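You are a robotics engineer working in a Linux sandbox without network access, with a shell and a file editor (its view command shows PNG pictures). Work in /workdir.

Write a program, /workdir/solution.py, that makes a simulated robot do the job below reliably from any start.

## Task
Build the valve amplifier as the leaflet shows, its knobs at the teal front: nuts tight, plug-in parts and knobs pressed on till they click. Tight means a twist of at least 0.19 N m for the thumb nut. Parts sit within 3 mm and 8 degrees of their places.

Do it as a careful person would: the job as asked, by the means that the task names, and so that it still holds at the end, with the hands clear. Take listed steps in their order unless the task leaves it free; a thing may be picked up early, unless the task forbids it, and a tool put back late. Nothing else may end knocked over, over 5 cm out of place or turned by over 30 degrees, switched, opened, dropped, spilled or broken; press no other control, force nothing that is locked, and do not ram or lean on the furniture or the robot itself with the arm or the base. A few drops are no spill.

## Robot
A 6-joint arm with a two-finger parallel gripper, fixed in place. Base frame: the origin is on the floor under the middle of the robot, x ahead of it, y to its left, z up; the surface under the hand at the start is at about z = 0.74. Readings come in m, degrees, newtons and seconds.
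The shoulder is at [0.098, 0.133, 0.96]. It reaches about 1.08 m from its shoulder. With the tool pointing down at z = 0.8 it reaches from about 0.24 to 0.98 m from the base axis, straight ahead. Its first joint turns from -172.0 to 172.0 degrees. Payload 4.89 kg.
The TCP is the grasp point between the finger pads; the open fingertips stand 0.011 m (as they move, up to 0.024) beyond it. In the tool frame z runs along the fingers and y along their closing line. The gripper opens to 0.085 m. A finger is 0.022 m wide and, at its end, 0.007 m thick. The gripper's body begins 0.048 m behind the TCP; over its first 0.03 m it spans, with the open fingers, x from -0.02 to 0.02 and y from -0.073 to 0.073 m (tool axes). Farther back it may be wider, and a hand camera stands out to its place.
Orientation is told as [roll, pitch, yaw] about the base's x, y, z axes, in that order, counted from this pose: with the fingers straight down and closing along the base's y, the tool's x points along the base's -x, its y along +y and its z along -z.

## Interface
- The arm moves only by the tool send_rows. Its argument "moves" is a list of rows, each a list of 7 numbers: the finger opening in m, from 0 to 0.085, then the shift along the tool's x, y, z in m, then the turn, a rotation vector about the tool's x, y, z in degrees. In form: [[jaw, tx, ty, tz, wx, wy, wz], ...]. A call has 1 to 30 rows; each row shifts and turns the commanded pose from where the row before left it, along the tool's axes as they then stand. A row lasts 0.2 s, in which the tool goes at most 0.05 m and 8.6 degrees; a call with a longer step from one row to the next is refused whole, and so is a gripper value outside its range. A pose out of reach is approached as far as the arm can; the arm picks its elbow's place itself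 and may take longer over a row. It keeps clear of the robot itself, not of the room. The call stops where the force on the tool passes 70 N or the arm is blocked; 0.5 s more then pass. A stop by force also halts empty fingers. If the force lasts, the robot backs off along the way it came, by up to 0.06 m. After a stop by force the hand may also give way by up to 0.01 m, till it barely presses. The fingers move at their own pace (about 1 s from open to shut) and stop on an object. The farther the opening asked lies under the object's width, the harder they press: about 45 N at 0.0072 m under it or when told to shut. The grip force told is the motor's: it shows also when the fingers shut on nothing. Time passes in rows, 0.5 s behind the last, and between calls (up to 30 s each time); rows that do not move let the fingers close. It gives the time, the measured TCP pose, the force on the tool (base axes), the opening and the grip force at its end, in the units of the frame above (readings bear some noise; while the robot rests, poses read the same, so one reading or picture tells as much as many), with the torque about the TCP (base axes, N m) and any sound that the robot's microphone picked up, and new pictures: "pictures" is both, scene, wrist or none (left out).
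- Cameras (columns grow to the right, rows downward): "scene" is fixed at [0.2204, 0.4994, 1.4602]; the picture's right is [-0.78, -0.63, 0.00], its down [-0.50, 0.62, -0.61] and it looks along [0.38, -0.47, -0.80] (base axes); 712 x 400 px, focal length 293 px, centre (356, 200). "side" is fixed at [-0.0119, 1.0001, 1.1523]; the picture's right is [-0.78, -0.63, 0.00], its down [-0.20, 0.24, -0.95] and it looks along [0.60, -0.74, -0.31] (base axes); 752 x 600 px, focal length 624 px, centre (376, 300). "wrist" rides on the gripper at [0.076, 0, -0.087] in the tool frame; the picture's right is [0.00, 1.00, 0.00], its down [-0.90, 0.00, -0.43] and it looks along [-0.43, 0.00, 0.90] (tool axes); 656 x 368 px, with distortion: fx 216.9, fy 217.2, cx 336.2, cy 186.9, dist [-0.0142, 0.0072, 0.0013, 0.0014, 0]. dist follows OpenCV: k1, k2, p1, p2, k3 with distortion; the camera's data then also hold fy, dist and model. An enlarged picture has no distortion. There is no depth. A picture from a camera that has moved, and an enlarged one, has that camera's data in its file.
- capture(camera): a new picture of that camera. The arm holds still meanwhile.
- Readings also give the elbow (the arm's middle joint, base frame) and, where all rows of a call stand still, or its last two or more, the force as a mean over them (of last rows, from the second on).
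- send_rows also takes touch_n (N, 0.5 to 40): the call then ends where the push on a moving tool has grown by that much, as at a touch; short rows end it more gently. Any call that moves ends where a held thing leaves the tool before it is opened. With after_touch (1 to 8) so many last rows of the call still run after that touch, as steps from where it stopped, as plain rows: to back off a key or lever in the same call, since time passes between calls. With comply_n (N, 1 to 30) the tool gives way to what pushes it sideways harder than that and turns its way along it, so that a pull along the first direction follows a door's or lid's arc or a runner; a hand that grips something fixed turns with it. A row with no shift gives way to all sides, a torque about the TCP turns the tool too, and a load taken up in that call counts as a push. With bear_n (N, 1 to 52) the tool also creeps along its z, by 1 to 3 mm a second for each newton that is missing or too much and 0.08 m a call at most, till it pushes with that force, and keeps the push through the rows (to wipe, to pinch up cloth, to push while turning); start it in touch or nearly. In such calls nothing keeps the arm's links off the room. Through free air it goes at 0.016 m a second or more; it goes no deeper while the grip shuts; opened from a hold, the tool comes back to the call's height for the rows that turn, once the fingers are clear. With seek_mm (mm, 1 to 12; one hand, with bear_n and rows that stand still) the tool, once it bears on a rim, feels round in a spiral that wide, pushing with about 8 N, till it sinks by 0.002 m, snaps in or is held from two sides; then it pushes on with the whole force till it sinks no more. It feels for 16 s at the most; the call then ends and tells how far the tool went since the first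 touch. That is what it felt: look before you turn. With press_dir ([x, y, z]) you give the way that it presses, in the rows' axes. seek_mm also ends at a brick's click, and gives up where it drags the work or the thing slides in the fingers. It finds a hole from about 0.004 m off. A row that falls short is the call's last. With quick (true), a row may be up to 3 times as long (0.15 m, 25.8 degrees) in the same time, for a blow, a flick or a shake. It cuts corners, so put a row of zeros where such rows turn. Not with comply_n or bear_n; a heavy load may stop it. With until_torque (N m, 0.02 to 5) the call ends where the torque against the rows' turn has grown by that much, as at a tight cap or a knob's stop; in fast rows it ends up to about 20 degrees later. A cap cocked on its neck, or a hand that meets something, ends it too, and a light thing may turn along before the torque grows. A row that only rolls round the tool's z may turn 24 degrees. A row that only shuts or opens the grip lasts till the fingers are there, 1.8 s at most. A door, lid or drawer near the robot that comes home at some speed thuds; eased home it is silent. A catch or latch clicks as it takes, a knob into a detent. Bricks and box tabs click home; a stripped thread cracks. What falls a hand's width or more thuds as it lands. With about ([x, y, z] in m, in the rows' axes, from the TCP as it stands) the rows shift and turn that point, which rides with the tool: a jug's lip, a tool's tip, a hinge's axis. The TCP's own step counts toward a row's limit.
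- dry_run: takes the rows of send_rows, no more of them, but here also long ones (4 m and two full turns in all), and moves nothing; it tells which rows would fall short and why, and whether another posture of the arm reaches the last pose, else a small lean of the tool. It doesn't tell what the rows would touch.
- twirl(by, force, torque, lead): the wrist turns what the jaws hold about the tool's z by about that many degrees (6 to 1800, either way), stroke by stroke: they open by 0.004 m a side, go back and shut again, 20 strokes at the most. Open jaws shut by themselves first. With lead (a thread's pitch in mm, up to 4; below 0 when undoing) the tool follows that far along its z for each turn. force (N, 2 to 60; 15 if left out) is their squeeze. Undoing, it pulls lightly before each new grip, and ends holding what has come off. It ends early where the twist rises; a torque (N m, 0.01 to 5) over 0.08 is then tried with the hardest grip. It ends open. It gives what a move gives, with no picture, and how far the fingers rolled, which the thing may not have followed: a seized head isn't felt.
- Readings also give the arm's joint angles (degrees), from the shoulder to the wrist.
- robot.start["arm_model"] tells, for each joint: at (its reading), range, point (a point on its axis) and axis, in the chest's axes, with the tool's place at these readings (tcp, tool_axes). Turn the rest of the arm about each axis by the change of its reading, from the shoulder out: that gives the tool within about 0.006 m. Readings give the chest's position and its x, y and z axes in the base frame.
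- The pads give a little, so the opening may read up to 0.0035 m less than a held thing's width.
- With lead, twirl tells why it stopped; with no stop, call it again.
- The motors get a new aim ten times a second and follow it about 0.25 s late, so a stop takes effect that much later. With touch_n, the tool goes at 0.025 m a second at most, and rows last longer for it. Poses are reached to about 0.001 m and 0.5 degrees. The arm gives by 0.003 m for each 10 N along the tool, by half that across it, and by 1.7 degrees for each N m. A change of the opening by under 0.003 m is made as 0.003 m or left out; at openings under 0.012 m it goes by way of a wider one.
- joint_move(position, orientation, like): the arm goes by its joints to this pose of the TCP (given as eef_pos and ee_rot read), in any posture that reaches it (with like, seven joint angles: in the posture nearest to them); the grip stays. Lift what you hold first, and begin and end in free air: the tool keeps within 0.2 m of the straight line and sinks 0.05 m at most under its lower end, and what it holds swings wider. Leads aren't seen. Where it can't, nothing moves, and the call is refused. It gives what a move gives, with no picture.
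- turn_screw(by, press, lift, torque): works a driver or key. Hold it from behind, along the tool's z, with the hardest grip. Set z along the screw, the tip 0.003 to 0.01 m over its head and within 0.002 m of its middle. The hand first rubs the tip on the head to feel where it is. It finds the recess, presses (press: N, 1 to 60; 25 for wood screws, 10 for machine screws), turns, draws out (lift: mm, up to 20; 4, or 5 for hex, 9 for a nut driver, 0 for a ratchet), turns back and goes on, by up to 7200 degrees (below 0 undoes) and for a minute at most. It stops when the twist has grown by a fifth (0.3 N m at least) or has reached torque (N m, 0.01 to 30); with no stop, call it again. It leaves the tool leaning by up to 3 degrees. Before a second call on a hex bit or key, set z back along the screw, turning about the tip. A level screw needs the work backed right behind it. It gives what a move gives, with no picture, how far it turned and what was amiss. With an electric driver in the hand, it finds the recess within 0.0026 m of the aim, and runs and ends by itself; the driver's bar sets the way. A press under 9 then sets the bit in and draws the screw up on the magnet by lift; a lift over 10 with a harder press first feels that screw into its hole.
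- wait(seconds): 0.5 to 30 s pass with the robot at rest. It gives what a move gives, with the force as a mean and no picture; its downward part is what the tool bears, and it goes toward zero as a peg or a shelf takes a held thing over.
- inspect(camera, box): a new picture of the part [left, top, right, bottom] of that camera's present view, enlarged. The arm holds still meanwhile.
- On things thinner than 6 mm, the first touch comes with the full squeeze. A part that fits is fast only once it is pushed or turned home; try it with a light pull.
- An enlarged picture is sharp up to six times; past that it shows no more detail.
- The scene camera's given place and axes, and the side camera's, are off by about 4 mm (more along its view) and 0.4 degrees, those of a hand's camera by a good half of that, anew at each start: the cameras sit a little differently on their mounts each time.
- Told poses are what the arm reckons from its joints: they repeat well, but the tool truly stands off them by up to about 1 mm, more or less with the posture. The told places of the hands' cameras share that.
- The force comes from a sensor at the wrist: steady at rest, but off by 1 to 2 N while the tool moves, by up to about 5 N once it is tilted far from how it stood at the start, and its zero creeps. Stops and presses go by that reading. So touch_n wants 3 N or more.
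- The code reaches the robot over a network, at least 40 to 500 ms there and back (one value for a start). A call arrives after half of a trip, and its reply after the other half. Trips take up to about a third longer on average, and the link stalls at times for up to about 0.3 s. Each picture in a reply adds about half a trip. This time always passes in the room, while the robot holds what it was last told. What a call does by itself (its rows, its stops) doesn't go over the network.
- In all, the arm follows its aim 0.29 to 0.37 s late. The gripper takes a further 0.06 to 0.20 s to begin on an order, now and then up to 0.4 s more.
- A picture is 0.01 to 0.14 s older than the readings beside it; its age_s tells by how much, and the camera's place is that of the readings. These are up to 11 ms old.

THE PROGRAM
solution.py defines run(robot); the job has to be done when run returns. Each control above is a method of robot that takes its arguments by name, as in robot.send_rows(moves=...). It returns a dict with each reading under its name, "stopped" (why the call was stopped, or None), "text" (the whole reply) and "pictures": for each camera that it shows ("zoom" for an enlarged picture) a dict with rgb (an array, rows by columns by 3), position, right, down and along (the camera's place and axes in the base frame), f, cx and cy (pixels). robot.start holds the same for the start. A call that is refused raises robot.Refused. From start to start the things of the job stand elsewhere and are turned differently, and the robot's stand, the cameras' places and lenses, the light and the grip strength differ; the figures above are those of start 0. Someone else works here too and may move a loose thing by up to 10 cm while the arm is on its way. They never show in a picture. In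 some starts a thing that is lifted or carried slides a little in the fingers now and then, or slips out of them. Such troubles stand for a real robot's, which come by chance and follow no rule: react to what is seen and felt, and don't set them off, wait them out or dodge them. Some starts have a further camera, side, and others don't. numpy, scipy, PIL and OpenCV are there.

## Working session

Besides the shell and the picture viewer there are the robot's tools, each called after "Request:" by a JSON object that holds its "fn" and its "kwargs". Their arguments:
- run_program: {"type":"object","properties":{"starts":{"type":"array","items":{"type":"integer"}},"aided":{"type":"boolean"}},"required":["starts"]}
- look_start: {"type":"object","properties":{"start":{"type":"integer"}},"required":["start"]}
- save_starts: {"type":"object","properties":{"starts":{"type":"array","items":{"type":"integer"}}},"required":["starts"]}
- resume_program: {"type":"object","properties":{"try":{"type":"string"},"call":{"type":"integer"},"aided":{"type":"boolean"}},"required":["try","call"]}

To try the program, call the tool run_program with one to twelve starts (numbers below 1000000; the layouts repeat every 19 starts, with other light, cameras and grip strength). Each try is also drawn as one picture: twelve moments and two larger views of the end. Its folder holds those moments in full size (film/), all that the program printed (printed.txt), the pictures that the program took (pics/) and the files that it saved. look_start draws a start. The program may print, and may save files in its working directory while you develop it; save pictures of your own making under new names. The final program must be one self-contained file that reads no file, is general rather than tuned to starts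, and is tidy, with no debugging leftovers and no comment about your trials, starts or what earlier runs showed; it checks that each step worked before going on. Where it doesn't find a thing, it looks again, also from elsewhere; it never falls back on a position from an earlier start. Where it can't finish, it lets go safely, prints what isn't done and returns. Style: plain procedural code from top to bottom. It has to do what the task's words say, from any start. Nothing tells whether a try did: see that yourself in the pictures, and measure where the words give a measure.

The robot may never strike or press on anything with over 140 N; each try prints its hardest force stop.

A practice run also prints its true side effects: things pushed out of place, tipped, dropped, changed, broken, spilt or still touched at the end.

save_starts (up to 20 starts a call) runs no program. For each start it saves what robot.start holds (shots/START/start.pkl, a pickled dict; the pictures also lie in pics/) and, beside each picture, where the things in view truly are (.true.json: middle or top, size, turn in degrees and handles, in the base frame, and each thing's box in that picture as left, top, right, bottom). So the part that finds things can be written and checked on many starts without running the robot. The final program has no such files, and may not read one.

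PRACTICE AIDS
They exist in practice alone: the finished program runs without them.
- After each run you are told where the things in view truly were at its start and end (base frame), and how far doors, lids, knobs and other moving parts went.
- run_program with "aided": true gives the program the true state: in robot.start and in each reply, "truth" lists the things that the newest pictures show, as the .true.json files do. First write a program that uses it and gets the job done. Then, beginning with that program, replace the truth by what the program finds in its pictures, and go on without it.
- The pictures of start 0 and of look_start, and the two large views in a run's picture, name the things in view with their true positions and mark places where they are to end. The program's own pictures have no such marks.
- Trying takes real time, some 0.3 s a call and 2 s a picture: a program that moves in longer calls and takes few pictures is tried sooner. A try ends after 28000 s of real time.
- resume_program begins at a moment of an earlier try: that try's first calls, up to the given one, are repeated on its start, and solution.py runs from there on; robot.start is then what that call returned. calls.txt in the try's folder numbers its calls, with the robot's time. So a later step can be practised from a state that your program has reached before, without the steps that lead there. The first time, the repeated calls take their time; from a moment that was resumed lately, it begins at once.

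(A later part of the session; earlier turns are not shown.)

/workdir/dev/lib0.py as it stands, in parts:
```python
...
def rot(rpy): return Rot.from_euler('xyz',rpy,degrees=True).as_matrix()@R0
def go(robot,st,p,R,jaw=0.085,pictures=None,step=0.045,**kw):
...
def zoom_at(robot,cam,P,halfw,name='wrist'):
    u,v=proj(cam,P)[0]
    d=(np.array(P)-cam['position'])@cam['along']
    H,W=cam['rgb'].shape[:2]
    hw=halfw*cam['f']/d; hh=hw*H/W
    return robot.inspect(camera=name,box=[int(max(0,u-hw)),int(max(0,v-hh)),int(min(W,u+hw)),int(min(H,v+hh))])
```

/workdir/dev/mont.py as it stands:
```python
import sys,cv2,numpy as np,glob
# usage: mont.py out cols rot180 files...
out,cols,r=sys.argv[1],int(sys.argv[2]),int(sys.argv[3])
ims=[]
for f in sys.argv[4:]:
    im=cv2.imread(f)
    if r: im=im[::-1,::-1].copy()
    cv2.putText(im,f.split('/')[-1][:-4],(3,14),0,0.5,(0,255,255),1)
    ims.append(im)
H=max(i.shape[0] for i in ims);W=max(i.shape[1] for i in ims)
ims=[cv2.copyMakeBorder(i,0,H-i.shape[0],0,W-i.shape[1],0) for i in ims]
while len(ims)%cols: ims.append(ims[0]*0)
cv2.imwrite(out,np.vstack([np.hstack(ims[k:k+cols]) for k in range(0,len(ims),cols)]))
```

Request:
{"fn": "run_program", "kwargs": {"starts": [6]}}

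```text
start 6: the program ran to its end; ended at 27 s after 16 calls; force stops 0; side effects: none; picture: runs/006_start6/film.png
truly, at the start (base frame, m): amplifier chassis middle [0.512, 0.5, 0.776], turned 94.0 degrees; amplifier board middle [0.761, 0.609, 0.78], turned -88.0 degrees; top plate middle [0.762, 0.398, 0.764], turned -89.0 degrees; spacer sleeve middle [0.619, 0.423, 0.757], turned -167.0 degrees; spacer sleeve middle [0.528, 0.158, 0.757], turned 176.0 degrees; spacer sleeve middle [0.611, 0.313, 0.757], turned 53.0 degrees; spacer sleeve middle [0.831, 0.244, 0.757], turned -96.0 degrees; transformer middle [0.393, 0.662, 0.754], turned 4.0 degrees; speaker relay middle [0.709, 0.781, 0.75], turned -169.0 degrees; finned regulator middle [0.481, 0.73, 0.748], turned 144.0 degrees; can capacitor middle [0.597, 0.363, 0.751], turned 156.0 degrees; can capacitor middle [0.615, 0.68, 0.751], turned 45.0 degrees; radio valve middle [0.769, 0.225, 0.779], turned -117.0 degrees; radio valve middle [0.744, 0.177, 0.779], turned -117.0 degrees; control knob middle [0.671, 0.587, 0.748], turned -62.0 degrees; control knob middle [0.644, 0.528, 0.748], turned -63.0 degrees
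truly, at the end (base frame, m): amplifier chassis middle [0.512, 0.5, 0.776], turned 94.0 degrees; amplifier board middle [0.761, 0.609, 0.78], turned -88.0 degrees; top plate middle [0.762, 0.398, 0.764], turned -89.0 degrees; spacer sleeve middle [0.619, 0.423, 0.757], turned -167.0 degrees; spacer sleeve middle [0.528, 0.158, 0.757], turned 176.0 degrees; spacer sleeve middle [0.611, 0.313, 0.757], turned 53.0 degrees; spacer sleeve middle [0.831, 0.244, 0.757], turned -96.0 degrees; transformer middle [0.393, 0.662, 0.754], turned 4.0 degrees; speaker relay middle [0.709, 0.781, 0.75], turned -169.0 degrees; finned regulator middle [0.481, 0.73, 0.748], turned 144.0 degrees; can capacitor middle [0.597, 0.363, 0.751], turned 156.0 degrees; can capacitor middle [0.615, 0.68, 0.751], turned 45.0 degrees; radio valve middle [0.769, 0.225, 0.779], turned -117.0 degrees; radio valve middle [0.744, 0.177, 0.779], turned -117.0 degrees; control knob middle [0.671, 0.587, 0.748], turned -62.0 degrees; control knob middle [0.644, 0.528, 0.748], turned -63.0 degrees
[0.4532, 0.2672, 1.0343] [0.0, 0.0, -122.9] 0.0851
[0.4532, 0.2672, 1.0343] [0.0, 0.0, -123.4] 0.0504
[0.4532, 0.2672, 1.0343] [0.0, 0.0, -122.9] 0.0253
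[0.4532, 0.2671, 1.0333] [0.0, 0.0, -122.9] 0.0
[0.4534, 0.2679, 1.035] [0.1, 0.0, -33.4] 0.0249
clock: 25.7
eef_pos: [0.4534, 0.2679, 1.035]
ee_rot: [0.1, 0.0, -33.4]
contact_force: [0.0, 0.0, 0.1]
mean force: [0.24, 0.0, -0.08]
ft_torque: [0.02, -0.01, 0.01]
width: 0.0249
grip_force: 0.0
joint angles: [17.8, -2.8, 0.0, 108.7, 106.0, 89.9, 51.3]
elbow: [0.0382, -0.0, 1.3839]
joints allow a turn about the tool's z of: [120.0, -220.0]
chest position: [-0.0001, -0.0, 0.9601]
chest axes: [[1.0, 0.0, 0.0], [0.0, 1.0, 0.0], [0.0, 0.0, 1.0]]
{'stopped': None, 'text': 'would fall short: row 1 (row 1: joint 3 at its end (1 is at the shoulder); short by 0.137 m and 0.0 degrees; no clear posture reaches the last pose from here)', 'would fall short': 'row 1 (row 1: joint 3 at its end (1 is at the shoulder); short by 0.137 m and 0.0 degrees; no clear posture reaches the last pose from here)', 'pictures': {}}
```

```bash
cd /workdir; p=runs/006_start6/pics; z=($(ls $p/*zoom.png)); w=($(ls $p/*wrist.png)); python3 dev/mont.py /tmp/a.png 2 0 ${z[0]} ${z[2]} ${z[4]} ${w[3]}; cat ${z[0]%png}json; cat runs/006_start6/calls.txt
```

```text
{"position": [0.115, -0.2523, 1.1341], "right": [0.838, -0.5457, 0.0], "down": [-0.1671, -0.2566, -0.9519], "along": [0.5194, 0.7977, -0.3063], "f": 1815.1, "cx": 377.2, "cy": 743.8, "age_s": 0.023}1 4.1 s send_rows
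2 6.2 s send_rows
3 6.6 s inspect
4 8.6 s send_rows
5 10.7 s send_rows
6 11.1 s inspect
7 13.1 s send_rows
8 15.2 s send_rows
9 15.6 s inspect
10 17.5 s send_rows
11 19.7 s send_rows
12 20.1 s inspect
13 23.6 s send_rows
14 25.7 s send_rows
15 26.1 s inspect
16 26.5 s dry_run
```

View /tmp/a.png

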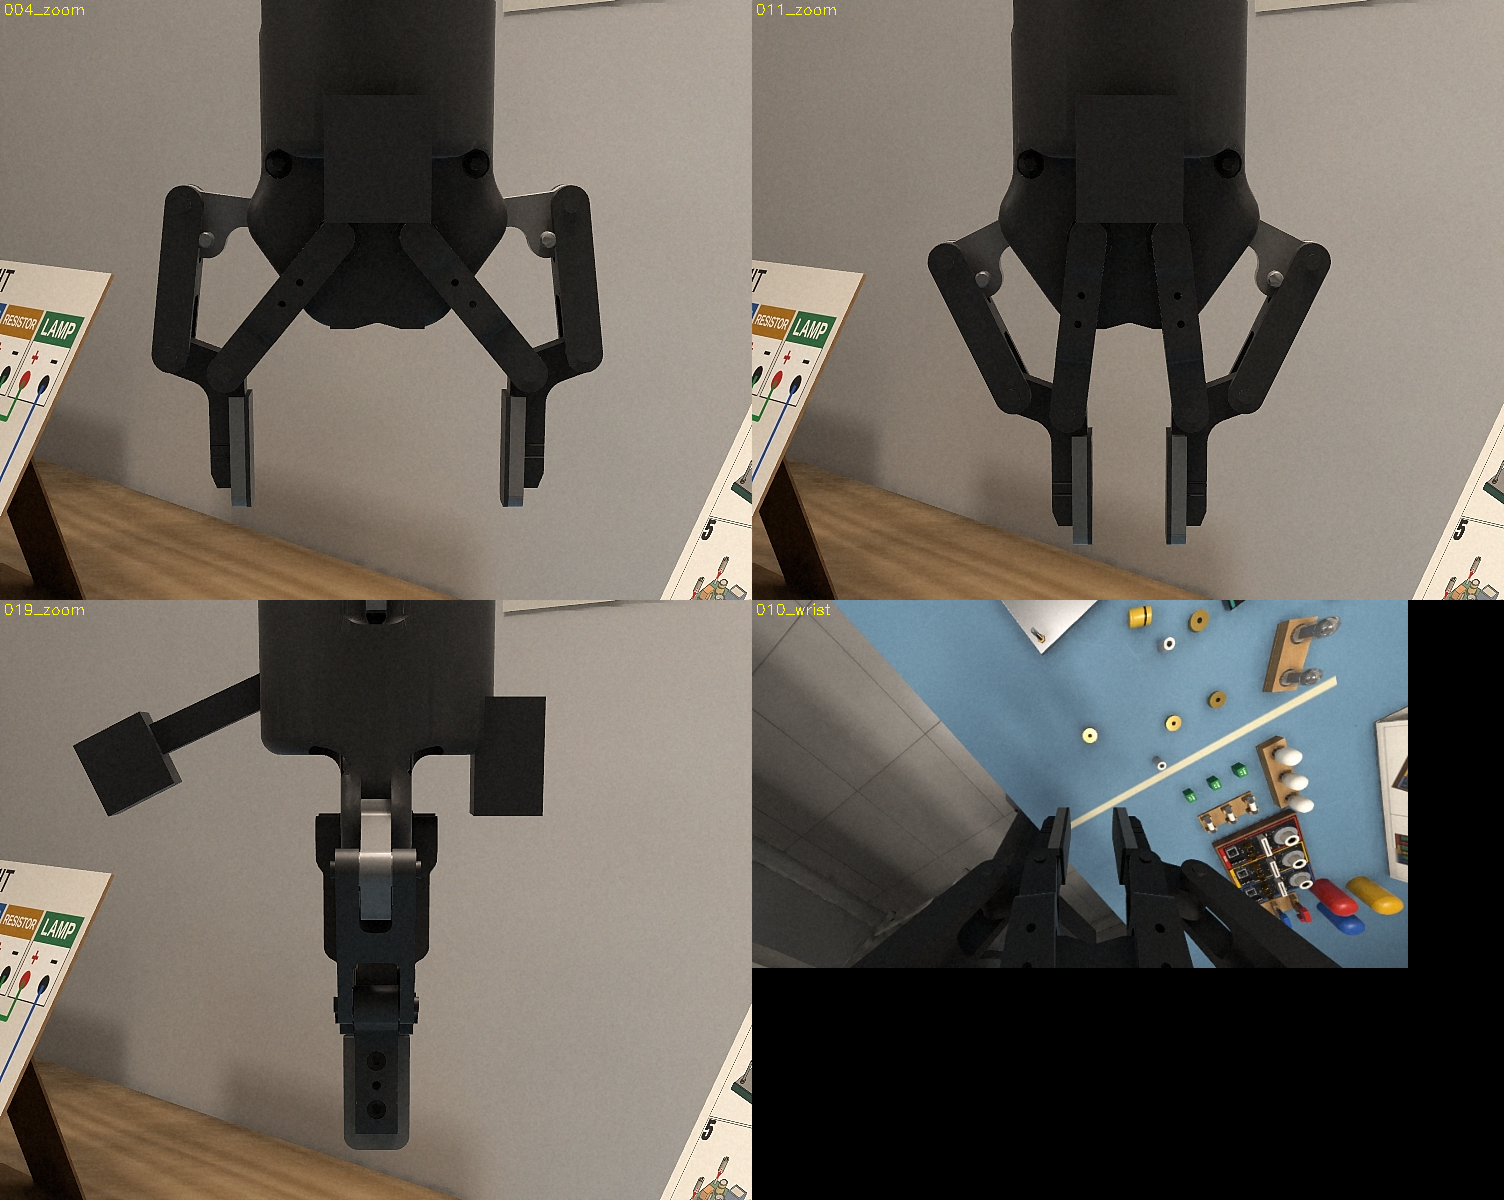

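```bash
cd /workdir; cat > /tmp/g.py <<'EOF'
import sys,json; sys.path.insert(0,'dev')
from lib0 import *
def ld(f):
    c={k:np.array(v) if isinstance(v,list) else v for k,v in json.load(open(f)).items()}; return c
def bp(c,uv,P,R,ax,off=0):
    out=[]
    for u,v in uv:
        d=c['along']+c['right']*(u-c['cx'])/c['f']+c['down']*(v-c['cy'])/c['f']
        n=R[:,ax]; t=((P+n*off-c['position'])@n)/(d@n)
        print((u,v),np.round(1000*R.T@(c['position']+t*d-P),1))
p='runs/006_start6/pics/'
P=np.array([0.4532,0.2672,1.0343])
print('open');bp(ld(p+'004_zoom.json'),[(253,505),(232,505),(213,487),(210,400),(229,397),(190,372),(160,372),(152,352),(165,195),(185,185),(377,325),(305,305),(247,215),(260,100),(501,505),(602,352)],P,rot([0,0,-122.9]),0)
print('25');bp(ld(p+'011_zoom.json'),[(u-752,v) for u,v in [(1092,544),(1074,544),(1058,526),(1052,500),(1052,432),(1035,418),(1008,412),(998,398),(928,262),(940,243),(1167,544)]],P,rot([0,0,-122.9]),0)
print('side');bp(ld(p+'019_zoom.json'),[(u,v-600) for u,v in [(344,1145),(409,1145),(355,1132),(344,1036),(335,1010),(325,960),(316,860),(316,815),(260,745),(74,746),(109,816),(181,781),(150,712),(260,675),(543,816),(545,697),(470,816)]],np.array([0.4534,0.2679,1.035]),rot([0.1,0,-33.4]),1)
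EOF
python3 /tmp/g.py
```

```text
open
(253, 505) [  0.  -42.7  13.3]
(232, 505) [  0.  -49.9  13.3]
(213, 487) [  0.  -56.3   7.1]
(210, 400) [  0.  -56.5 -22.5]
(229, 397) [  0.  -50.  -23.5]
(190, 372) [  0.  -62.9 -31.8]
(160, 372) [ -0.  -73.  -31.8]
(152, 352) [ -0.  -75.5 -38.4]
(165, 195) [ -0.  -69.3 -88.8]
(185, 185) [  0.  -62.7 -92. ]
(377, 325) [ -0.   -0.  -47.3]
(305, 305) [  0.  -24.  -53.8]
(247, 215) [  0.  -42.7 -82.5]
(260, 100) [   0.   -37.7 -118.1]
(501, 505) [ 0.  42.7 13.3]
(602, 352) [  0.   75.5 -38.4]
25
(340, 544) [  0.  -12.8  26.9]
(322, 544) [ -0.  -19.1  26.9]
(306, 526) [ -0.  -24.5  20.6]
(300, 500) [  0.  -26.5  11.6]
(300, 432) [  0.  -26.2 -11.7]
(283, 418) [ -0.  -31.9 -16.4]
(256, 412) [ -0.  -41.  -18.4]
(246, 398) [  0.  -44.3 -23.1]
(176, 262) [ -0.  -66.4 -67.6]
(188, 243) [  0.  -62.3 -73.7]
(415, 544) [ 0.  13.1 27. ]
side
(344, 545) [11.3 -0.  28.2]
(409, 545) [-11.3  -0.   28.1]
(355, 532) [ 7.4 -0.  23.6]
(344, 436) [11.  -0.  -9.5]
(335, 410) [ 14.   -0.  -18.3]
(325, 360) [ 17.3  -0.  -35. ]
(316, 260) [ 20.   -0.  -67.5]
(316, 215) [ 19.8  -0.  -81.8]
(260, 145) [  37.8   -0.  -103.7]
(74, 146) [  98.3   -0.  -103.4]
(109, 216) [ 87.9  -0.  -81.5]
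(181, 181) [ 63.8  -0.  -92.5]
(150, 112) [  73.1   -0.  -113.8]
(260, 75) [  37.4   -0.  -125. ]
(543, 216) [-54.7  -0.  -81.5]
(545, 97) [ -54.3   -0.  -118.3]
(470, 216) [-30.7  -0.  -81.5]
```

```bash
cd /workdir; cat > solution.py <<'EOF'
import sys; sys.path.insert(0,'/workdir/dev')
from lib0 import *
import time
CAM=np.array([0.076,0,-0.087])
def run(robot):
    st=robot.start
    t=[t for t in st['truth'] if 'relay' in t['name']][0]
    P=np.array(t['centre'])
    for k in range(4):
        yaw=(t['yaw']+90*k+20+180)%360-180
        R=rot([0,0,yaw])
        p=P+[0,0,0.075]+R[:,0]*0.05
        for mid in (rot([0,0,(st['ee_rot'][2]+yaw)/2]),R):
            st=go(robot,st,p,mid,pictures='wrist')
        print(yaw,st['eef_pos'],st['ee_rot'])
        zoom_at(robot,st['pictures']['wrist'],P,0.045)
EOF
```

```text
(no output)
```

Request:
{"fn": "run_program", "kwargs": {"starts": [4], "aided": true}}

```text
start 4: the program ran to its end; ended at 18 s after 12 calls; force stops 0; side effects: none; picture: runs/007_start4/film.png
truly, at the start (base frame, m): amplifier chassis middle [0.486, 0.464, 0.776], turned -49.0 degrees; amplifier board middle [0.444, 0.742, 0.78], turned -43.0 degrees; top plate middle [0.607, 0.568, 0.764], turned -48.0 degrees; spacer sleeve middle [0.702, 0.399, 0.757], turned 156.0 degrees; spacer sleeve middle [0.683, 0.287, 0.757], turned -30.0 degrees; spacer sleeve middle [0.371, 0.364, 0.757], turned -62.0 degrees; spacer sleeve middle [0.647, 0.15, 0.757], turned 50.0 degrees; transformer middle [0.203, 0.729, 0.754], turned -131.0 degrees; speaker relay middle [0.157, 0.597, 0.75], turned -18.0 degrees; finned regulator middle [0.313, 0.663, 0.748], turned 79.0 degrees; can capacitor middle [0.196, 0.518, 0.751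], turned -97.0 degrees; can capacitor middle [0.255, 0.361, 0.751], turned 125.0 degrees; radio valve middle [0.73, 0.436, 0.779], turned -33.0 degrees; radio valve middle [0.775, 0.407, 0.779], turned -33.0 degrees; control knob middle [0.249, 0.51, 0.748], turned -45.0 degrees; control knob middle [0.313, 0.464, 0.748], turned -22.0 degrees
truly, at the end (base frame, m): amplifier chassis middle [0.486, 0.464, 0.776], turned -49.0 degrees; amplifier board middle [0.444, 0.742, 0.78], turned -43.0 degrees; top plate middle [0.607, 0.568, 0.764], turned -48.0 degrees; spacer sleeve middle [0.702, 0.399, 0.757], turned 156.0 degrees; spacer sleeve middle [0.683, 0.287, 0.757], turned -30.0 degrees; spacer sleeve middle [0.371, 0.364, 0.757], turned -62.0 degrees; spacer sleeve middle [0.647, 0.15, 0.757], turned 50.0 degrees; transformer middle [0.203, 0.729, 0.754], turned -131.0 degrees; speaker relay middle [0.157, 0.597, 0.75], turned -18.0 degrees; finned regulator middle [0.313, 0.663, 0.748], turned 79.0 degrees; can capacitor middle [0.196, 0.518, 0.751], turned -97.0 degrees; can capacitor middle [0.255, 0.361, 0.751], turned 125.0 degrees; radio valve middle [0.73, 0.436, 0.779], turned -33.0 degrees; radio valve middle [0.775, 0.407, 0.779], turned -33.0 degrees; control knob middle [0.249, 0.51, 0.748], turned -45.0 degrees; control knob middle [0.313, 0.464, 0.748], turned -22.0 degrees
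2.0 [0.108, 0.5953, 0.825] [0.2, 0.0, 1.8]
92.0 [0.159, 0.5477, 0.825] [0.0, 0.2, 91.7]
-178.0 [0.2078, 0.5982, 0.825] [-0.1, 0.4, -111.9]
-88.0 [0.1555, 0.6474, 0.8252] [-0.2, 0.1, -88.1]
```

```bash
cd /workdir; p=runs/007_start4/pics; z=($(ls $p/*zoom.png)); python3 dev/mont.py /tmp/a.png 2 1 ${z[@]}
```

```text
(no output)
```

View /tmp/a.png

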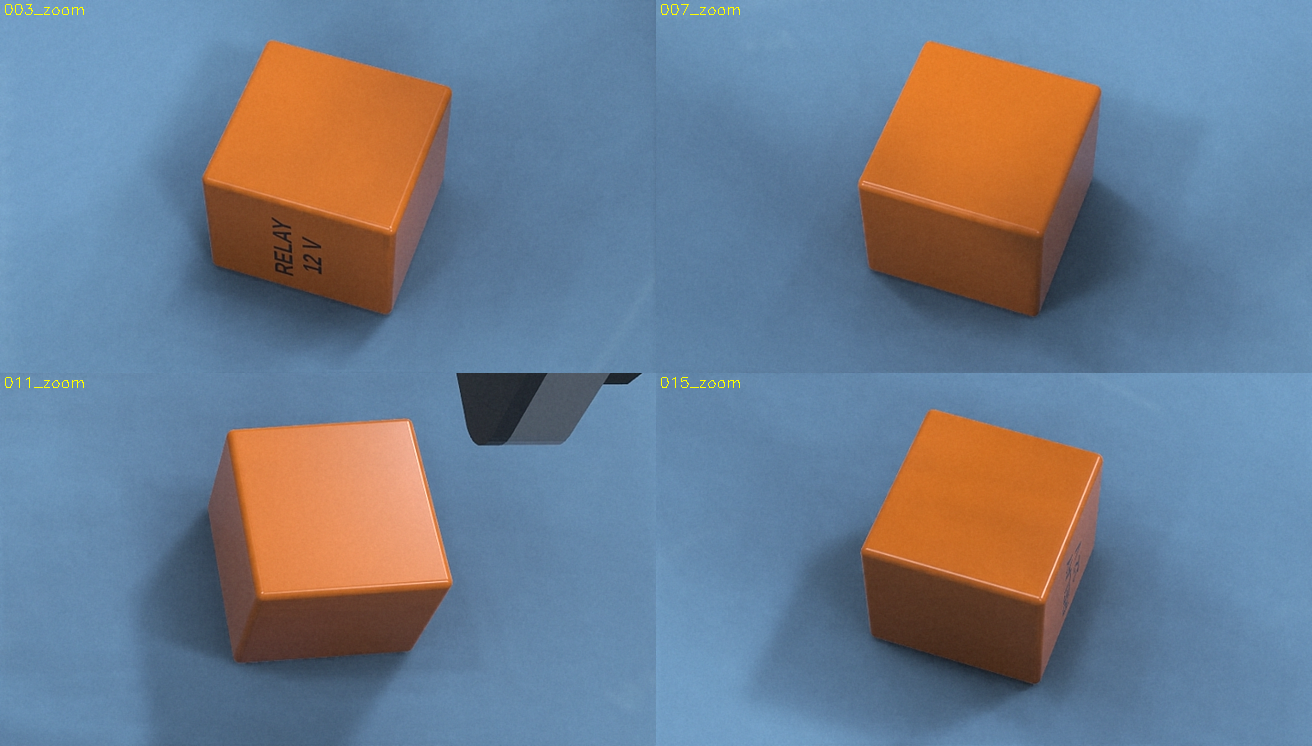

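```bash
cd /workdir
cat > solution.py <<'EOF'
import sys; sys.path.insert(0,'/workdir/dev')
from lib0 import *
import time
CAM=np.array([0.076,0,-0.087])
def run(robot):
    st=robot.start
    t0=time.time()
    P=np.array([0.55,0.3,0.9]);R=rot([0,0,20])
    st=go(robot,st,P,R);print('go',st['eef_pos'],st['ee_rot'],time.time()-t0)
    for i in range(5):
        st=robot.send_rows(moves=[[0.085,0,0,0,0,0,0]]);print('zero',st['eef_pos'],st['ee_rot'])
    for i in range(3):
        st=robot.wait(seconds=0.5);print('wait',st['eef_pos'],st['ee_rot'])
    for i in range(6):
        st=go(robot,st,P,R);print('corr',st['eef_pos'],st['ee_rot'])
    for i in range(8):
        st=robot.send_rows(moves=[[0.085,0.0003,0,0,0,0,0]]);print('small',st['eef_pos'],st['ee_rot'])
    for i in range(8):
        st=robot.send_rows(moves=[[0.085,0,0,0.02*(-1)**i,0,0,0]]*2);print('z',st['eef_pos'],st['ee_rot'])
    for i in range(4):
        st=robot.send_rows(moves=[[0.085,0,0,0.02*(-1)**i,0,0,0]]*2+[[0.085,0,0,0,0,0,0]]*3);print('z0',st['eef_pos'],st['ee_rot'])
    for i in range(4):
        st=robot.send_rows(moves=[[0.085,0,0,0.004*(-1)**i,0,0,0]]*5,touch_n=5);print('zt',st['eef_pos'],st['ee_rot'])
    print(time.time()-t0,st['clock'])
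    for i in range(4):
        c=robot.capture(camera='wrist')['pictures']['wrist'];print(c['position'],c['right'],c['along'])
    print(time.time()-t0)
EOF
```

```text
(no output)
```

Request:
{"fn": "run_program", "kwargs": {"starts": [8]}}

```text
start 8: the program ran to its end; ended at 45 s after 43 calls; force stops 0; side effects: none; picture: runs/008_start8/film.png
truly, at the start (base frame, m): amplifier chassis middle [0.556, 0.29, 0.776], turned -90.0 degrees; amplifier board middle [0.722, 0.46, 0.78], turned -85.0 degrees; top plate middle [0.735, 0.254, 0.764], turned -90.0 degrees; spacer sleeve middle [0.649, 0.319, 0.757], turned 2.0 degrees; spacer sleeve middle [0.511, 0.167, 0.757], turned -176.0 degrees; spacer sleeve middle [0.451, 0.364, 0.757], turned -145.0 degrees; spacer sleeve middle [0.458, 0.193, 0.757], turned -23.0 degrees; transformer middle [0.58, 0.532, 0.754], turned -85.0 degrees; speaker relay middle [0.329, 0.439, 0.75], turned -174.0 degrees; finned regulator middle [0.496, 0.62, 0.748], turned -142.0 degrees; can capacitor middle [0.643, 0.616, 0.751], turned 54.0 degrees; can capacitor middle [0.427, 0.421, 0.751], turned -41.0 degrees; radio valve middle [0.692, 0.069, 0.779], turned -95.0 degrees; radio valve middle [0.687, 0.016, 0.779], turned -95.0 degrees; control knob middle [0.607, 0.427, 0.748], turned -88.0 degrees; control knob middle [0.552, 0.468, 0.748], turned -69.0 degrees
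truly, at the end (base frame, m): amplifier chassis middle [0.556, 0.29, 0.776], turned -90.0 degrees; amplifier board middle [0.722, 0.46, 0.78], turned -85.0 degrees; top plate middle [0.735, 0.254, 0.764], turned -90.0 degrees; spacer sleeve middle [0.649, 0.319, 0.757], turned 2.0 degrees; spacer sleeve middle [0.511, 0.167, 0.757], turned -176.0 degrees; spacer sleeve middle [0.451, 0.364, 0.757], turned -145.0 degrees; spacer sleeve middle [0.458, 0.193, 0.757], turned -23.0 degrees; transformer middle [0.58, 0.532, 0.754], turned -85.0 degrees; speaker relay middle [0.329, 0.439, 0.75], turned -174.0 degrees; finned regulator middle [0.496, 0.62, 0.748], turned -142.0 degrees; can capacitor middle [0.643, 0.616, 0.751], turned 54.0 degrees; can capacitor middle [0.427, 0.421, 0.751], turned -41.0 degrees; radio valve middle [0.692, 0.069, 0.779], turned -95.0 degrees; radio valve middle [0.687, 0.016, 0.779], turned -95.0 degrees; control knob middle [0.607, 0.427, 0.748], turned -88.0 degrees; control knob middle [0.552, 0.468, 0.748], turned -69.0 degrees
go [0.5501, 0.3001, 0.9] [-0.3, 0.1, 20.1] 0.9426536560058594
zero [0.5503, 0.3, 0.9] [-0.2, -0.1, 20.1]
zero [0.5503, 0.3, 0.9] [-0.2, -0.1, 20.1]
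zero [0.5503, 0.3, 0.9] [-0.2, -0.1, 20.1]
zero [0.5503, 0.3001, 0.9] [-0.2, -0.1, 20.1]
zero [0.5502, 0.3001, 0.9] [-0.2, -0.1, 20.1]
wait [0.5502, 0.3001, 0.9] [-0.2, -0.1, 20.1]
wait [0.5502, 0.3, 0.9] [-0.2, -0.1, 20.1]
wait [0.5502, 0.3, 0.9] [-0.2, -0.1, 20.1]
corr [0.5504, 0.2999, 0.9] [0.4, 0.3, 20.1]
corr [0.5494, 0.2998, 0.9] [-0.2, -0.1, 20.0]
corr [0.5503, 0.2999, 0.9001] [-0.2, 0.0, 20.1]
corr [0.5503, 0.3008, 0.9002] [0.3, -0.2, 19.5]
corr [0.5491, 0.2998, 0.9002] [-0.2, -0.1, 20.1]
corr [0.5504, 0.2999, 0.8993] [-0.1, 0.4, 20.1]
small [0.5504, 0.2999, 0.8992] [-0.1, 0.4, 20.0]
small [0.5504, 0.2999, 0.8992] [-0.1, 0.4, 20.0]
small [0.5494, 0.3, 0.8992] [-0.1, 0.4, 20.0]
small [0.5494, 0.3, 0.8992] [-0.1, 0.4, 20.0]
small [0.5494, 0.3, 0.8992] [-0.1, 0.4, 20.0]
small [0.5485, 0.2989, 0.899] [-0.1, 0.4, 20.0]
small [0.5485, 0.299, 0.899] [-0.1, 0.4, 20.0]
small [0.5485, 0.299, 0.899] [-0.1, 0.4, 20.0]
z [0.5476, 0.2989, 0.8594] [-0.1, 0.5, 20.0]
z [0.5478, 0.2987, 0.8993] [-0.1, 0.4, 20.0]
z [0.5482, 0.2989, 0.8598] [-0.1, 0.5, 20.0]
z [0.5478, 0.2987, 0.8996] [-0.1, 0.4, 20.0]
z [0.5481, 0.2989, 0.8598] [-0.1, 0.5, 20.0]
z [0.5476, 0.2986, 0.8991] [-0.1, 0.4, 20.0]
z [0.5479, 0.2991, 0.8595] [-0.1, 0.5, 20.0]
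z [0.5474, 0.2987, 0.8992] [-0.1, 0.4, 20.0]
z0 [0.5479, 0.2991, 0.8596] [-0.1, 0.4, 20.0]
z0 [0.5482, 0.299, 0.9] [-0.1, 0.4, 20.0]
z0 [0.548, 0.2989, 0.8596] [-0.1, 0.4, 20.0]
z0 [0.5476, 0.2988, 0.8996] [-0.1, 0.4, 20.0]
zt [0.548, 0.299, 0.8799] [-0.1, 0.4, 20.0]
zt [0.5476, 0.299, 0.8989] [-0.1, 0.4, 20.0]
zt [0.5482, 0.2993, 0.8797] [-0.1, 0.4, 20.0]
zt [0.5481, 0.299, 0.8997] [-0.1, 0.4, 20.0]
37.70074987411499 44.7
[0.4772 0.2734 0.9877] [-3.436e-01  9.391e-01 -8.000e-04] [ 0.399   0.1451 -0.9054]
[0.4773 0.2734 0.9877] [-3.436e-01  9.391e-01 -8.000e-04] [ 0.399   0.1451 -0.9054]
[0.4773 0.2735 0.9877] [-3.436e-01  9.391e-01 -8.000e-04] [ 0.399   0.1452 -0.9054]
[0.4773 0.2735 0.9878] [-3.436e-01  9.391e-01 -8.000e-04] [ 0.399   0.1452 -0.9054]
41.393155336380005
```

```bash
cd /workdir; cat > solution.py <<'EOF'
import sys; sys.path.insert(0,'/workdir/dev')
from lib0 import *
import time
def run(robot):
    st=robot.start
    np.set_printoptions(precision=2,suppress=True)
    C={'p':np.array(st['eef_pos']),'R':rot(st['ee_rot'])}
    def path(ws,tag,**kw):
        rows=[]
        for p,R in ws:
            rows.append([0.085,*map(float,C['R'].T@(p-C['p'])),*map(float,Rot.from_matrix(C['R'].T@R).as_rotvec(degrees=True))]);C['p']=p;C['R']=R
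        st=robot.send_rows(moves=rows,**kw)
        print(tag,1000*(np.array(st['eef_pos'])-p),Rot.from_matrix(rot(st['ee_rot'])@R.T).as_rotvec(degrees=True))
    rng=np.random.default_rng(0)
    P=C['p']+[0,0,-0.1];R=rot([0,0,0])
    path([(C['p']+[0,0,-0.1*i/4],R) for i in range(1,5)],'go')
    for i in range(8):
        p=P+rng.uniform(-.002,.002,3);r=rng.uniform(-.5,.5,3)
        path([(p+[.004,.004,.004],rot(r+2)),(p+[.004,.004,.004],rot(r+2)),(p,rot(r)),(p,rot(r))],'diag')
    for i in range(8):
        p=P+rng.uniform(-.002,.002,3);r=rng.uniform(-.5,.5,3)
        path([(p+[.004,.004,.004],rot(r+2)),(p,rot(r))],'diag1')
        if i%2: path([(p-[0,0,.004*k],rot(r)) for k in range(1,4)],'   down',touch_n=5)
    for i in range(8):
        p=P+rng.uniform(-.002,.002,3);r=rng.uniform(-.5,.5,3)
        path([(p+[.016,.016,.016],rot(r+4)),(p+[.008,.008,.008],rot(r+2)),(p,rot(r))],'diag2')
        path([(p,rot(r))],'    still')
EOF
```

```text
(no output)
```

Request:
{"fn": "run_program", "kwargs": {"starts": [8,6,4]}}

```text
start 8: the program ran to its end; ended at 46 s after 37 calls; force stops 0; side effects: none; picture: runs/009_start8/film.png
truly, at the start (base frame, m): amplifier chassis middle [0.556, 0.29, 0.776], turned -90.0 degrees; amplifier board middle [0.722, 0.46, 0.78], turned -85.0 degrees; top plate middle [0.735, 0.254, 0.764], turned -90.0 degrees; spacer sleeve middle [0.649, 0.319, 0.757], turned 2.0 degrees; spacer sleeve middle [0.511, 0.167, 0.757], turned -176.0 degrees; spacer sleeve middle [0.451, 0.364, 0.757], turned -145.0 degrees; spacer sleeve middle [0.458, 0.193, 0.757], turned -23.0 degrees; transformer middle [0.58, 0.532, 0.754], turned -85.0 degrees; speaker relay middle [0.329, 0.439, 0.75], turned -174.0 degrees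; finned regulator middle [0.496, 0.62, 0.748], turned -142.0 degrees; can capacitor middle [0.643, 0.616, 0.751], turned 54.0 degrees; can capacitor middle [0.427, 0.421, 0.751], turned -41.0 degrees; radio valve middle [0.692, 0.069, 0.779], turned -95.0 degrees; radio valve middle [0.687, 0.016, 0.779], turned -95.0 degrees; control knob middle [0.607, 0.427, 0.748], turned -88.0 degrees; control knob middle [0.552, 0.468, 0.748], turned -69.0 degrees
truly, at the end (base frame, m): amplifier chassis middle [0.556, 0.29, 0.776], turned -90.0 degrees; amplifier board middle [0.722, 0.46, 0.78], turned -85.0 degrees; top plate middle [0.735, 0.254, 0.764], turned -90.0 degrees; spacer sleeve middle [0.649, 0.319, 0.757], turned 2.0 degrees; spacer sleeve middle [0.511, 0.167, 0.757], turned -176.0 degrees; spacer sleeve middle [0.451, 0.364, 0.757], turned -145.0 degrees; spacer sleeve middle [0.458, 0.193, 0.757], turned -23.0 degrees; transformer middle [0.58, 0.532, 0.754], turned -85.0 degrees; speaker relay middle [0.329, 0.439, 0.75], turned -174.0 degrees; finned regulator middle [0.496, 0.62, 0.748], turned -142.0 degrees; can capacitor middle [0.643, 0.616, 0.751], turned 54.0 degrees; can capacitor middle [0.427, 0.421, 0.751], turned -41.0 degrees; radio valve middle [0.692, 0.069, 0.779], turned -95.0 degrees; radio valve middle [0.687, 0.016, 0.779], turned -95.0 degrees; control knob middle [0.607, 0.427, 0.748], turned -88.0 degrees; control knob middle [0.552, 0.468, 0.748], turned -69.0 degrees
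go [-0.4  0.2  0.1] [0.  0.1 0. ]
diag [-0.35 -0.58  0.74] [-0.02 -0.21 -0.31]
diag [ 0.07 -0.32  0.03] [ 0.06 -0.02 -0.2 ]
diag [ 0.07 -0.03  0.68] [ 0.02 -0.06 -0.14]
diag [-0.1  -0.59  0.59] [-0.02 -0.07  0.05]
diag [-0.66 -0.23  0.11] [0.12 0.01 0.05]
diag [ 0.45 -0.46  0.16] [-0.02 -0.23 -0.21]
diag [ 0.26 -0.16 -0.24] [ 0.04 -0.07 -0.02]
diag [-0.08 -0.05  0.53] [ 0.21  0.07 -0.02]
diag1 [-0.24 -0.33  0.05] [-0.04 -0.08  0.14]
diag1 [ 0.76 -0.4   0.5 ] [ 0.11  0.27 -0.05]
   down [-0.04 -0.2  -0.3 ] [0.01 0.27 0.05]
diag1 [0.88 0.11 0.34] [0.12 0.2  0.13]
diag1 [ 0.2  -0.37  0.34] [ 0.09 -0.03 -0.03]
   down [ 0.5  -0.27  0.14] [ 0.09 -0.03 -0.03]
diag1 [-0.06 -0.22  0.5 ] [0.37 0.08 0.  ]
diag1 [-0.1  -0.64  0.07] [0.   0.07 0.01]
   down [ 0.2   0.06 -0.23] [ 0.   -0.03  0.01]
diag1 [ 0.24 -0.34  0.16] [0.17 0.09 0.17]
diag1 [-0.11 -0.17  0.94] [0.24 0.12 0.14]
   down [ 0.09 -0.07  0.14] [0.24 0.12 0.14]
diag2 [-0.1  -0.09 -0.16] [0.18 0.12 0.17]
    still [ 0.   -0.09 -0.16] [0.18 0.12 0.17]
diag2 [-0.21  0.01 -0.06] [ 0.16  0.06 -0.03]
    still [-0.11  0.01 -0.06] [ 0.16  0.06 -0.03]
diag2 [-0.46 -0.33  0.24] [ 0.07  0.08 -0.02]
    still [-0.26 -0.33  0.24] [ 0.07  0.08 -0.02]
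diag2 [0.17 0.15 0.38] [0.03 0.06 0.03]
    still [0.17 0.15 0.28] [0.03 0.06 0.03]
diag2 [-0.58  0.18  0.84] [ 0.24  0.04 -0.24]
    still [-0.58  0.08  0.84] [ 0.14  0.04 -0.24]
diag2 [-0.05 -0.    0.6 ] [0.01 0.11 0.05]
    still [-0.05  0.1   0.4 ] [-0.09  0.11  0.05]
diag2 [-0.34  0.16  0.45] [ 0.19 -0.12 -0.03]
    still [-0.14  0.16  0.45] [ 0.09 -0.12 -0.03]
diag2 [-0.54 -0.08 -0.11] [0.21 0.15 0.05]
    still [-0.44 -0.28  0.19] [0.21 0.15 0.05]

start 6: the program ran to its end; ended at 54 s after 37 calls; force stops 0; side effects: none; picture: runs/009_start6/film.png
truly, at the start (base frame, m): amplifier chassis middle [0.512, 0.5, 0.776], turned 94.0 degrees; amplifier board middle [0.761, 0.609, 0.78], turned -88.0 degrees; top plate middle [0.762, 0.398, 0.764], turned -89.0 degrees; spacer sleeve middle [0.619, 0.423, 0.757], turned -167.0 degrees; spacer sleeve middle [0.528, 0.158, 0.757], turned 176.0 degrees; spacer sleeve middle [0.611, 0.313, 0.757], turned 53.0 degrees; spacer sleeve middle [0.831, 0.244, 0.757], turned -96.0 degrees; transformer middle [0.393, 0.662, 0.754], turned 4.0 degrees; speaker relay middle [0.709, 0.781, 0.75], turned -169.0 degrees; finned regulator middle [0.481, 0.73, 0.748], turned 144.0 degrees; can capacitor middle [0.597, 0.363, 0.751], turned 156.0 degrees; can capacitor middle [0.615, 0.68, 0.751], turned 45.0 degrees; radio valve middle [0.769, 0.225, 0.779], turned -117.0 degrees; radio valve middle [0.744, 0.177, 0.779], turned -117.0 degrees; control knob middle [0.671, 0.587, 0.748], turned -62.0 degrees; control knob middle [0.644, 0.528, 0.748], turned -63.0 degrees
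truly, at the end (base frame, m): amplifier chassis middle [0.512, 0.5, 0.776], turned 94.0 degrees; amplifier board middle [0.761, 0.609, 0.78], turned -88.0 degrees; top plate middle [0.762, 0.398, 0.764], turned -89.0 degrees; spacer sleeve middle [0.619, 0.423, 0.757], turned -167.0 degrees; spacer sleeve middle [0.528, 0.158, 0.757], turned 176.0 degrees; spacer sleeve middle [0.611, 0.313, 0.757], turned 53.0 degrees; spacer sleeve middle [0.831, 0.244, 0.757], turned -96.0 degrees; transformer middle [0.393, 0.662, 0.754], turned 4.0 degrees; speaker relay middle [0.709, 0.781, 0.75], turned -169.0 degrees; finned regulator middle [0.481, 0.73, 0.748], turned 144.0 degrees; can capacitor middle [0.597, 0.363, 0.751], turned 156.0 degrees; can capacitor middle [0.615, 0.68, 0.751], turned 45.0 degrees; radio valve middle [0.769, 0.225, 0.779], turned -117.0 degrees; radio valve middle [0.744, 0.177, 0.779], turned -117.0 degrees; control knob middle [0.671, 0.587, 0.748], turned -62.0 degrees; control knob middle [0.644, 0.528, 0.748], turned -63.0 degrees
go [0.3 0.  0.2] [-0.   0.1  0.1]
diag [ 0.35 -0.28  0.64] [ 0.18 -0.01 -0.11]
diag [0.17 0.28 0.53] [ 0.06 -0.02 -0.  ]
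diag [ 0.07 -0.23  0.38] [ 0.22  0.14 -0.04]
diag [-0.1   0.11  0.39] [-0.02 -0.07 -0.05]
diag [-0.16  0.17  0.21] [0.02 0.01 0.05]
diag [ 0.25 -0.46  0.06] [ 0.28  0.07 -0.21]
diag [-0.24 -0.06  0.46] [-0.06  0.03 -0.22]
diag [0.62 0.15 0.33] [ 0.11 -0.03  0.18]
diag1 [ 0.36 -0.63  0.95] [ 0.16  0.22 -0.16]
diag1 [ 0.26 -0.    0.3 ] [-0.1  -0.03  0.05]
   down [0.26 0.1  0.1 ] [-0.1  -0.13  0.05]
diag1 [-0.32 -0.09  0.44] [ 0.32 -0.3   0.03]
diag1 [ 0.   -0.17  0.74] [ 0.39 -0.03 -0.13]
   down [ 0.2  -0.07  0.14] [-0.11  0.07 -0.13]
diag1 [-0.36 -0.72  0.3 ] [ 0.18 -0.12  0.1 ]
diag1 [ 0.   -0.44  0.77] [ 0.2  -0.03  0.11]
   down [ 0.1  -0.24  0.27] [ 0.2  -0.03  0.11]
diag1 [ 0.34 -0.54 -0.04] [ 0.17 -0.11 -0.03]
diag1 [-0.31 -0.07  0.04] [ 0.14  0.12 -0.16]
   down [-0.11  0.23  0.34] [-0.06  0.12 -0.16]
diag2 [-0.1  -0.59  0.34] [0.08 0.12 0.07]
    still [-0.1  -0.59  0.34] [0.08 0.12 0.07]
diag2 [-0.21  0.41  0.34] [ 0.16  0.16 -0.03]
    still [-0.31 -0.19  0.54] [ 0.06  0.16 -0.03]
diag2 [-0.16 -0.23 -0.16] [-0.13  0.08  0.08]
    still [-0.06 -0.23 -0.26] [-0.13  0.08 -0.02]
diag2 [-0.23 -0.15  0.48] [ 0.23 -0.04 -0.17]
    still [-0.33 -0.05  0.38] [ 0.13 -0.04 -0.07]
diag2 [-0.58 -0.12 -0.06] [ 0.14  0.04 -0.14]
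    still [-0.48 -0.02  0.24] [ 0.14 -0.06 -0.04]
diag2 [-0.45 -0.4   0.2 ] [ 0.01  0.11 -0.05]
    still [-0.15 -0.1   0.4 ] [ 0.01  0.11 -0.05]
diag2 [ 0.26 -0.24 -0.15] [ 0.19 -0.22 -0.03]
    still [ 0.16 -0.24 -0.15] [ 0.19 -0.22 -0.03]
diag2 [-0.34 -0.18  0.49] [ 0.31 -0.05 -0.05]
    still [-0.44 -0.08  0.59] [ 0.21 -0.15 -0.05]

start 4: the program ran to its end; ended at 46 s after 37 calls; force stops 0; side effects: none; picture: runs/009_start4/film.png
truly, at the start (base frame, m): amplifier chassis middle [0.486, 0.464, 0.776], turned -49.0 degrees; amplifier board middle [0.444, 0.742, 0.78], turned -43.0 degrees; top plate middle [0.607, 0.568, 0.764], turned -48.0 degrees; spacer sleeve middle [0.702, 0.399, 0.757], turned 156.0 degrees; spacer sleeve middle [0.683, 0.287, 0.757], turned -30.0 degrees; spacer sleeve middle [0.371, 0.364, 0.757], turned -62.0 degrees; spacer sleeve middle [0.647, 0.15, 0.757], turned 50.0 degrees; transformer middle [0.203, 0.729, 0.754], turned -131.0 degrees; speaker relay middle [0.157, 0.597, 0.75], turned -18.0 degrees; finned regulator middle [0.313, 0.663, 0.748], turned 79.0 degrees; can capacitor middle [0.196, 0.518, 0.751], turned -97.0 degrees; can capacitor middle [0.255, 0.361, 0.751], turned 125.0 degrees; radio valve middle [0.73, 0.436, 0.779], turned -33.0 degrees; radio valve middle [0.775, 0.407, 0.779], turned -33.0 degrees; control knob middle [0.249, 0.51, 0.748], turned -45.0 degrees; control knob middle [0.313, 0.464, 0.748], turned -22.0 degrees
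truly, at the end (base frame, m): amplifier chassis middle [0.486, 0.464, 0.776], turned -49.0 degrees; amplifier board middle [0.444, 0.742, 0.78], turned -43.0 degrees; top plate middle [0.607, 0.568, 0.764], turned -48.0 degrees; spacer sleeve middle [0.702, 0.399, 0.757], turned 156.0 degrees; spacer sleeve middle [0.683, 0.287, 0.757], turned -30.0 degrees; spacer sleeve middle [0.371, 0.364, 0.757], turned -62.0 degrees; spacer sleeve middle [0.647, 0.15, 0.757], turned 50.0 degrees; transformer middle [0.203, 0.729, 0.754], turned -131.0 degrees; speaker relay middle [0.157, 0.597, 0.75], turned -18.0 degrees; finned regulator middle [0.313, 0.663, 0.748], turned 79.0 degrees; can capacitor middle [0.196, 0.518, 0.751], turned -97.0 degrees; can capacitor middle [0.255, 0.361, 0.751], turned 125.0 degrees; radio valve middle [0.73, 0.436, 0.779], turned -33.0 degrees; radio valve middle [0.775, 0.407, 0.779], turned -33.0 degrees; control knob middle [0.249, 0.51, 0.748], turned -45.0 degrees; control knob middle [0.313, 0.464, 0.748], turned -22.0 degrees
go [0.2 0.2 0.1] [ 0.   0.1 -0.1]
diag [0.05 0.02 0.14] [-0.02 -0.01  0.09]
diag [ 0.27  0.18 -0.07] [0.07 0.08 0.2 ]
diag [-0.43  0.27  0.08] [-0.08 -0.26 -0.14]
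diag [-0.2  -0.29  0.89] [-0.02  0.03  0.15]
diag [-0.16  0.17  0.51] [ 0.02  0.01 -0.15]
diag [ 0.05 -0.46  0.56] [ 0.28 -0.13 -0.21]
diag [-0.24 -0.16  0.36] [ 0.14  0.03 -0.02]
diag [ 0.12 -0.05  0.23] [0.21 0.07 0.08]
diag1 [-0.34  0.17  0.35] [0.06 0.12 0.24]
diag1 [0.46 0.2  0.4 ] [0.4  0.17 0.05]
   down [ 0.66  0.3  -0.3 ] [0.4  0.17 0.05]
diag1 [ 0.38 -0.09  0.34] [-0.08 -0.1   0.23]
diag1 [-0.3  -0.17  0.14] [-0.   -0.13 -0.03]
   down [-0.1  -0.37 -0.06] [-0.1  -0.13 -0.03]
diag1 [-0.06  0.18  0.  ] [ 0.17 -0.02  0.  ]
diag1 [-0.2   0.16  0.57] [0.1  0.07 0.11]
   down [-0.2   0.36 -0.13] [0.1  0.07 0.11]
diag1 [ 0.24 -0.24  0.06] [ 0.27 -0.11 -0.03]
diag1 [0.29 0.23 0.54] [-0.06 -0.18  0.04]
   down [ 0.09  0.23 -0.16] [-0.06 -0.18  0.04]
diag2 [-0.2   0.31  0.04] [ 0.08 -0.08 -0.03]
    still [-0.1   0.21  0.04] [-0.02 -0.08  0.07]
diag2 [-0.51  0.31  0.14] [ 0.16 -0.14 -0.03]
    still [-0.41  0.41  0.34] [ 0.06 -0.14 -0.03]
diag2 [-0.16  0.27  0.14] [ 0.17 -0.22 -0.02]
    still [-0.06  0.27  0.04] [ 0.17 -0.22 -0.02]
diag2 [-0.03 -0.65 -0.22] [ 0.04  0.26 -0.07]
    still [-0.03 -0.65 -0.12] [0.04 0.26 0.03]
diag2 [-0.88 -0.02  0.64] [-0.06 -0.06  0.16]
    still [-0.68 -0.02  0.54] [ 0.04  0.04 -0.14]
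diag2 [-0.35 -0.2   0.2 ] [0.31 0.21 0.14]
    still [-0.25 -0.2   0.3 ] [0.21 0.21 0.15]
diag2 [-0.54  0.56 -0.05] [0.09 0.08 0.17]
    still [-0.34  0.46 -0.05] [-0.01  0.08  0.27]
diag2 [-0.14  0.02  0.29] [-0.09 -0.15  0.05]
    still [-0.54  0.02 -0.01] [-0.19 -0.15  0.06]
```

```bash
cd /workdir; for d in $(ls -d runs/* | tail -3); do stat -c '%y %n' $d/solution.py $d/calls.txt; done
```

```text
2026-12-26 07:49:40.752748317 +0000 runs/009_start4/solution.py
1970-01-01 00:00:00.000000000 +0000 runs/009_start4/calls.txt
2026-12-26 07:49:42.450486196 +0000 runs/009_start6/solution.py
1970-01-01 00:00:00.000000000 +0000 runs/009_start6/calls.txt
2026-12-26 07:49:41.481924274 +0000 runs/009_start8/solution.py
1970-01-01 00:00:00.000000000 +0000 runs/009_start8/calls.txt
```

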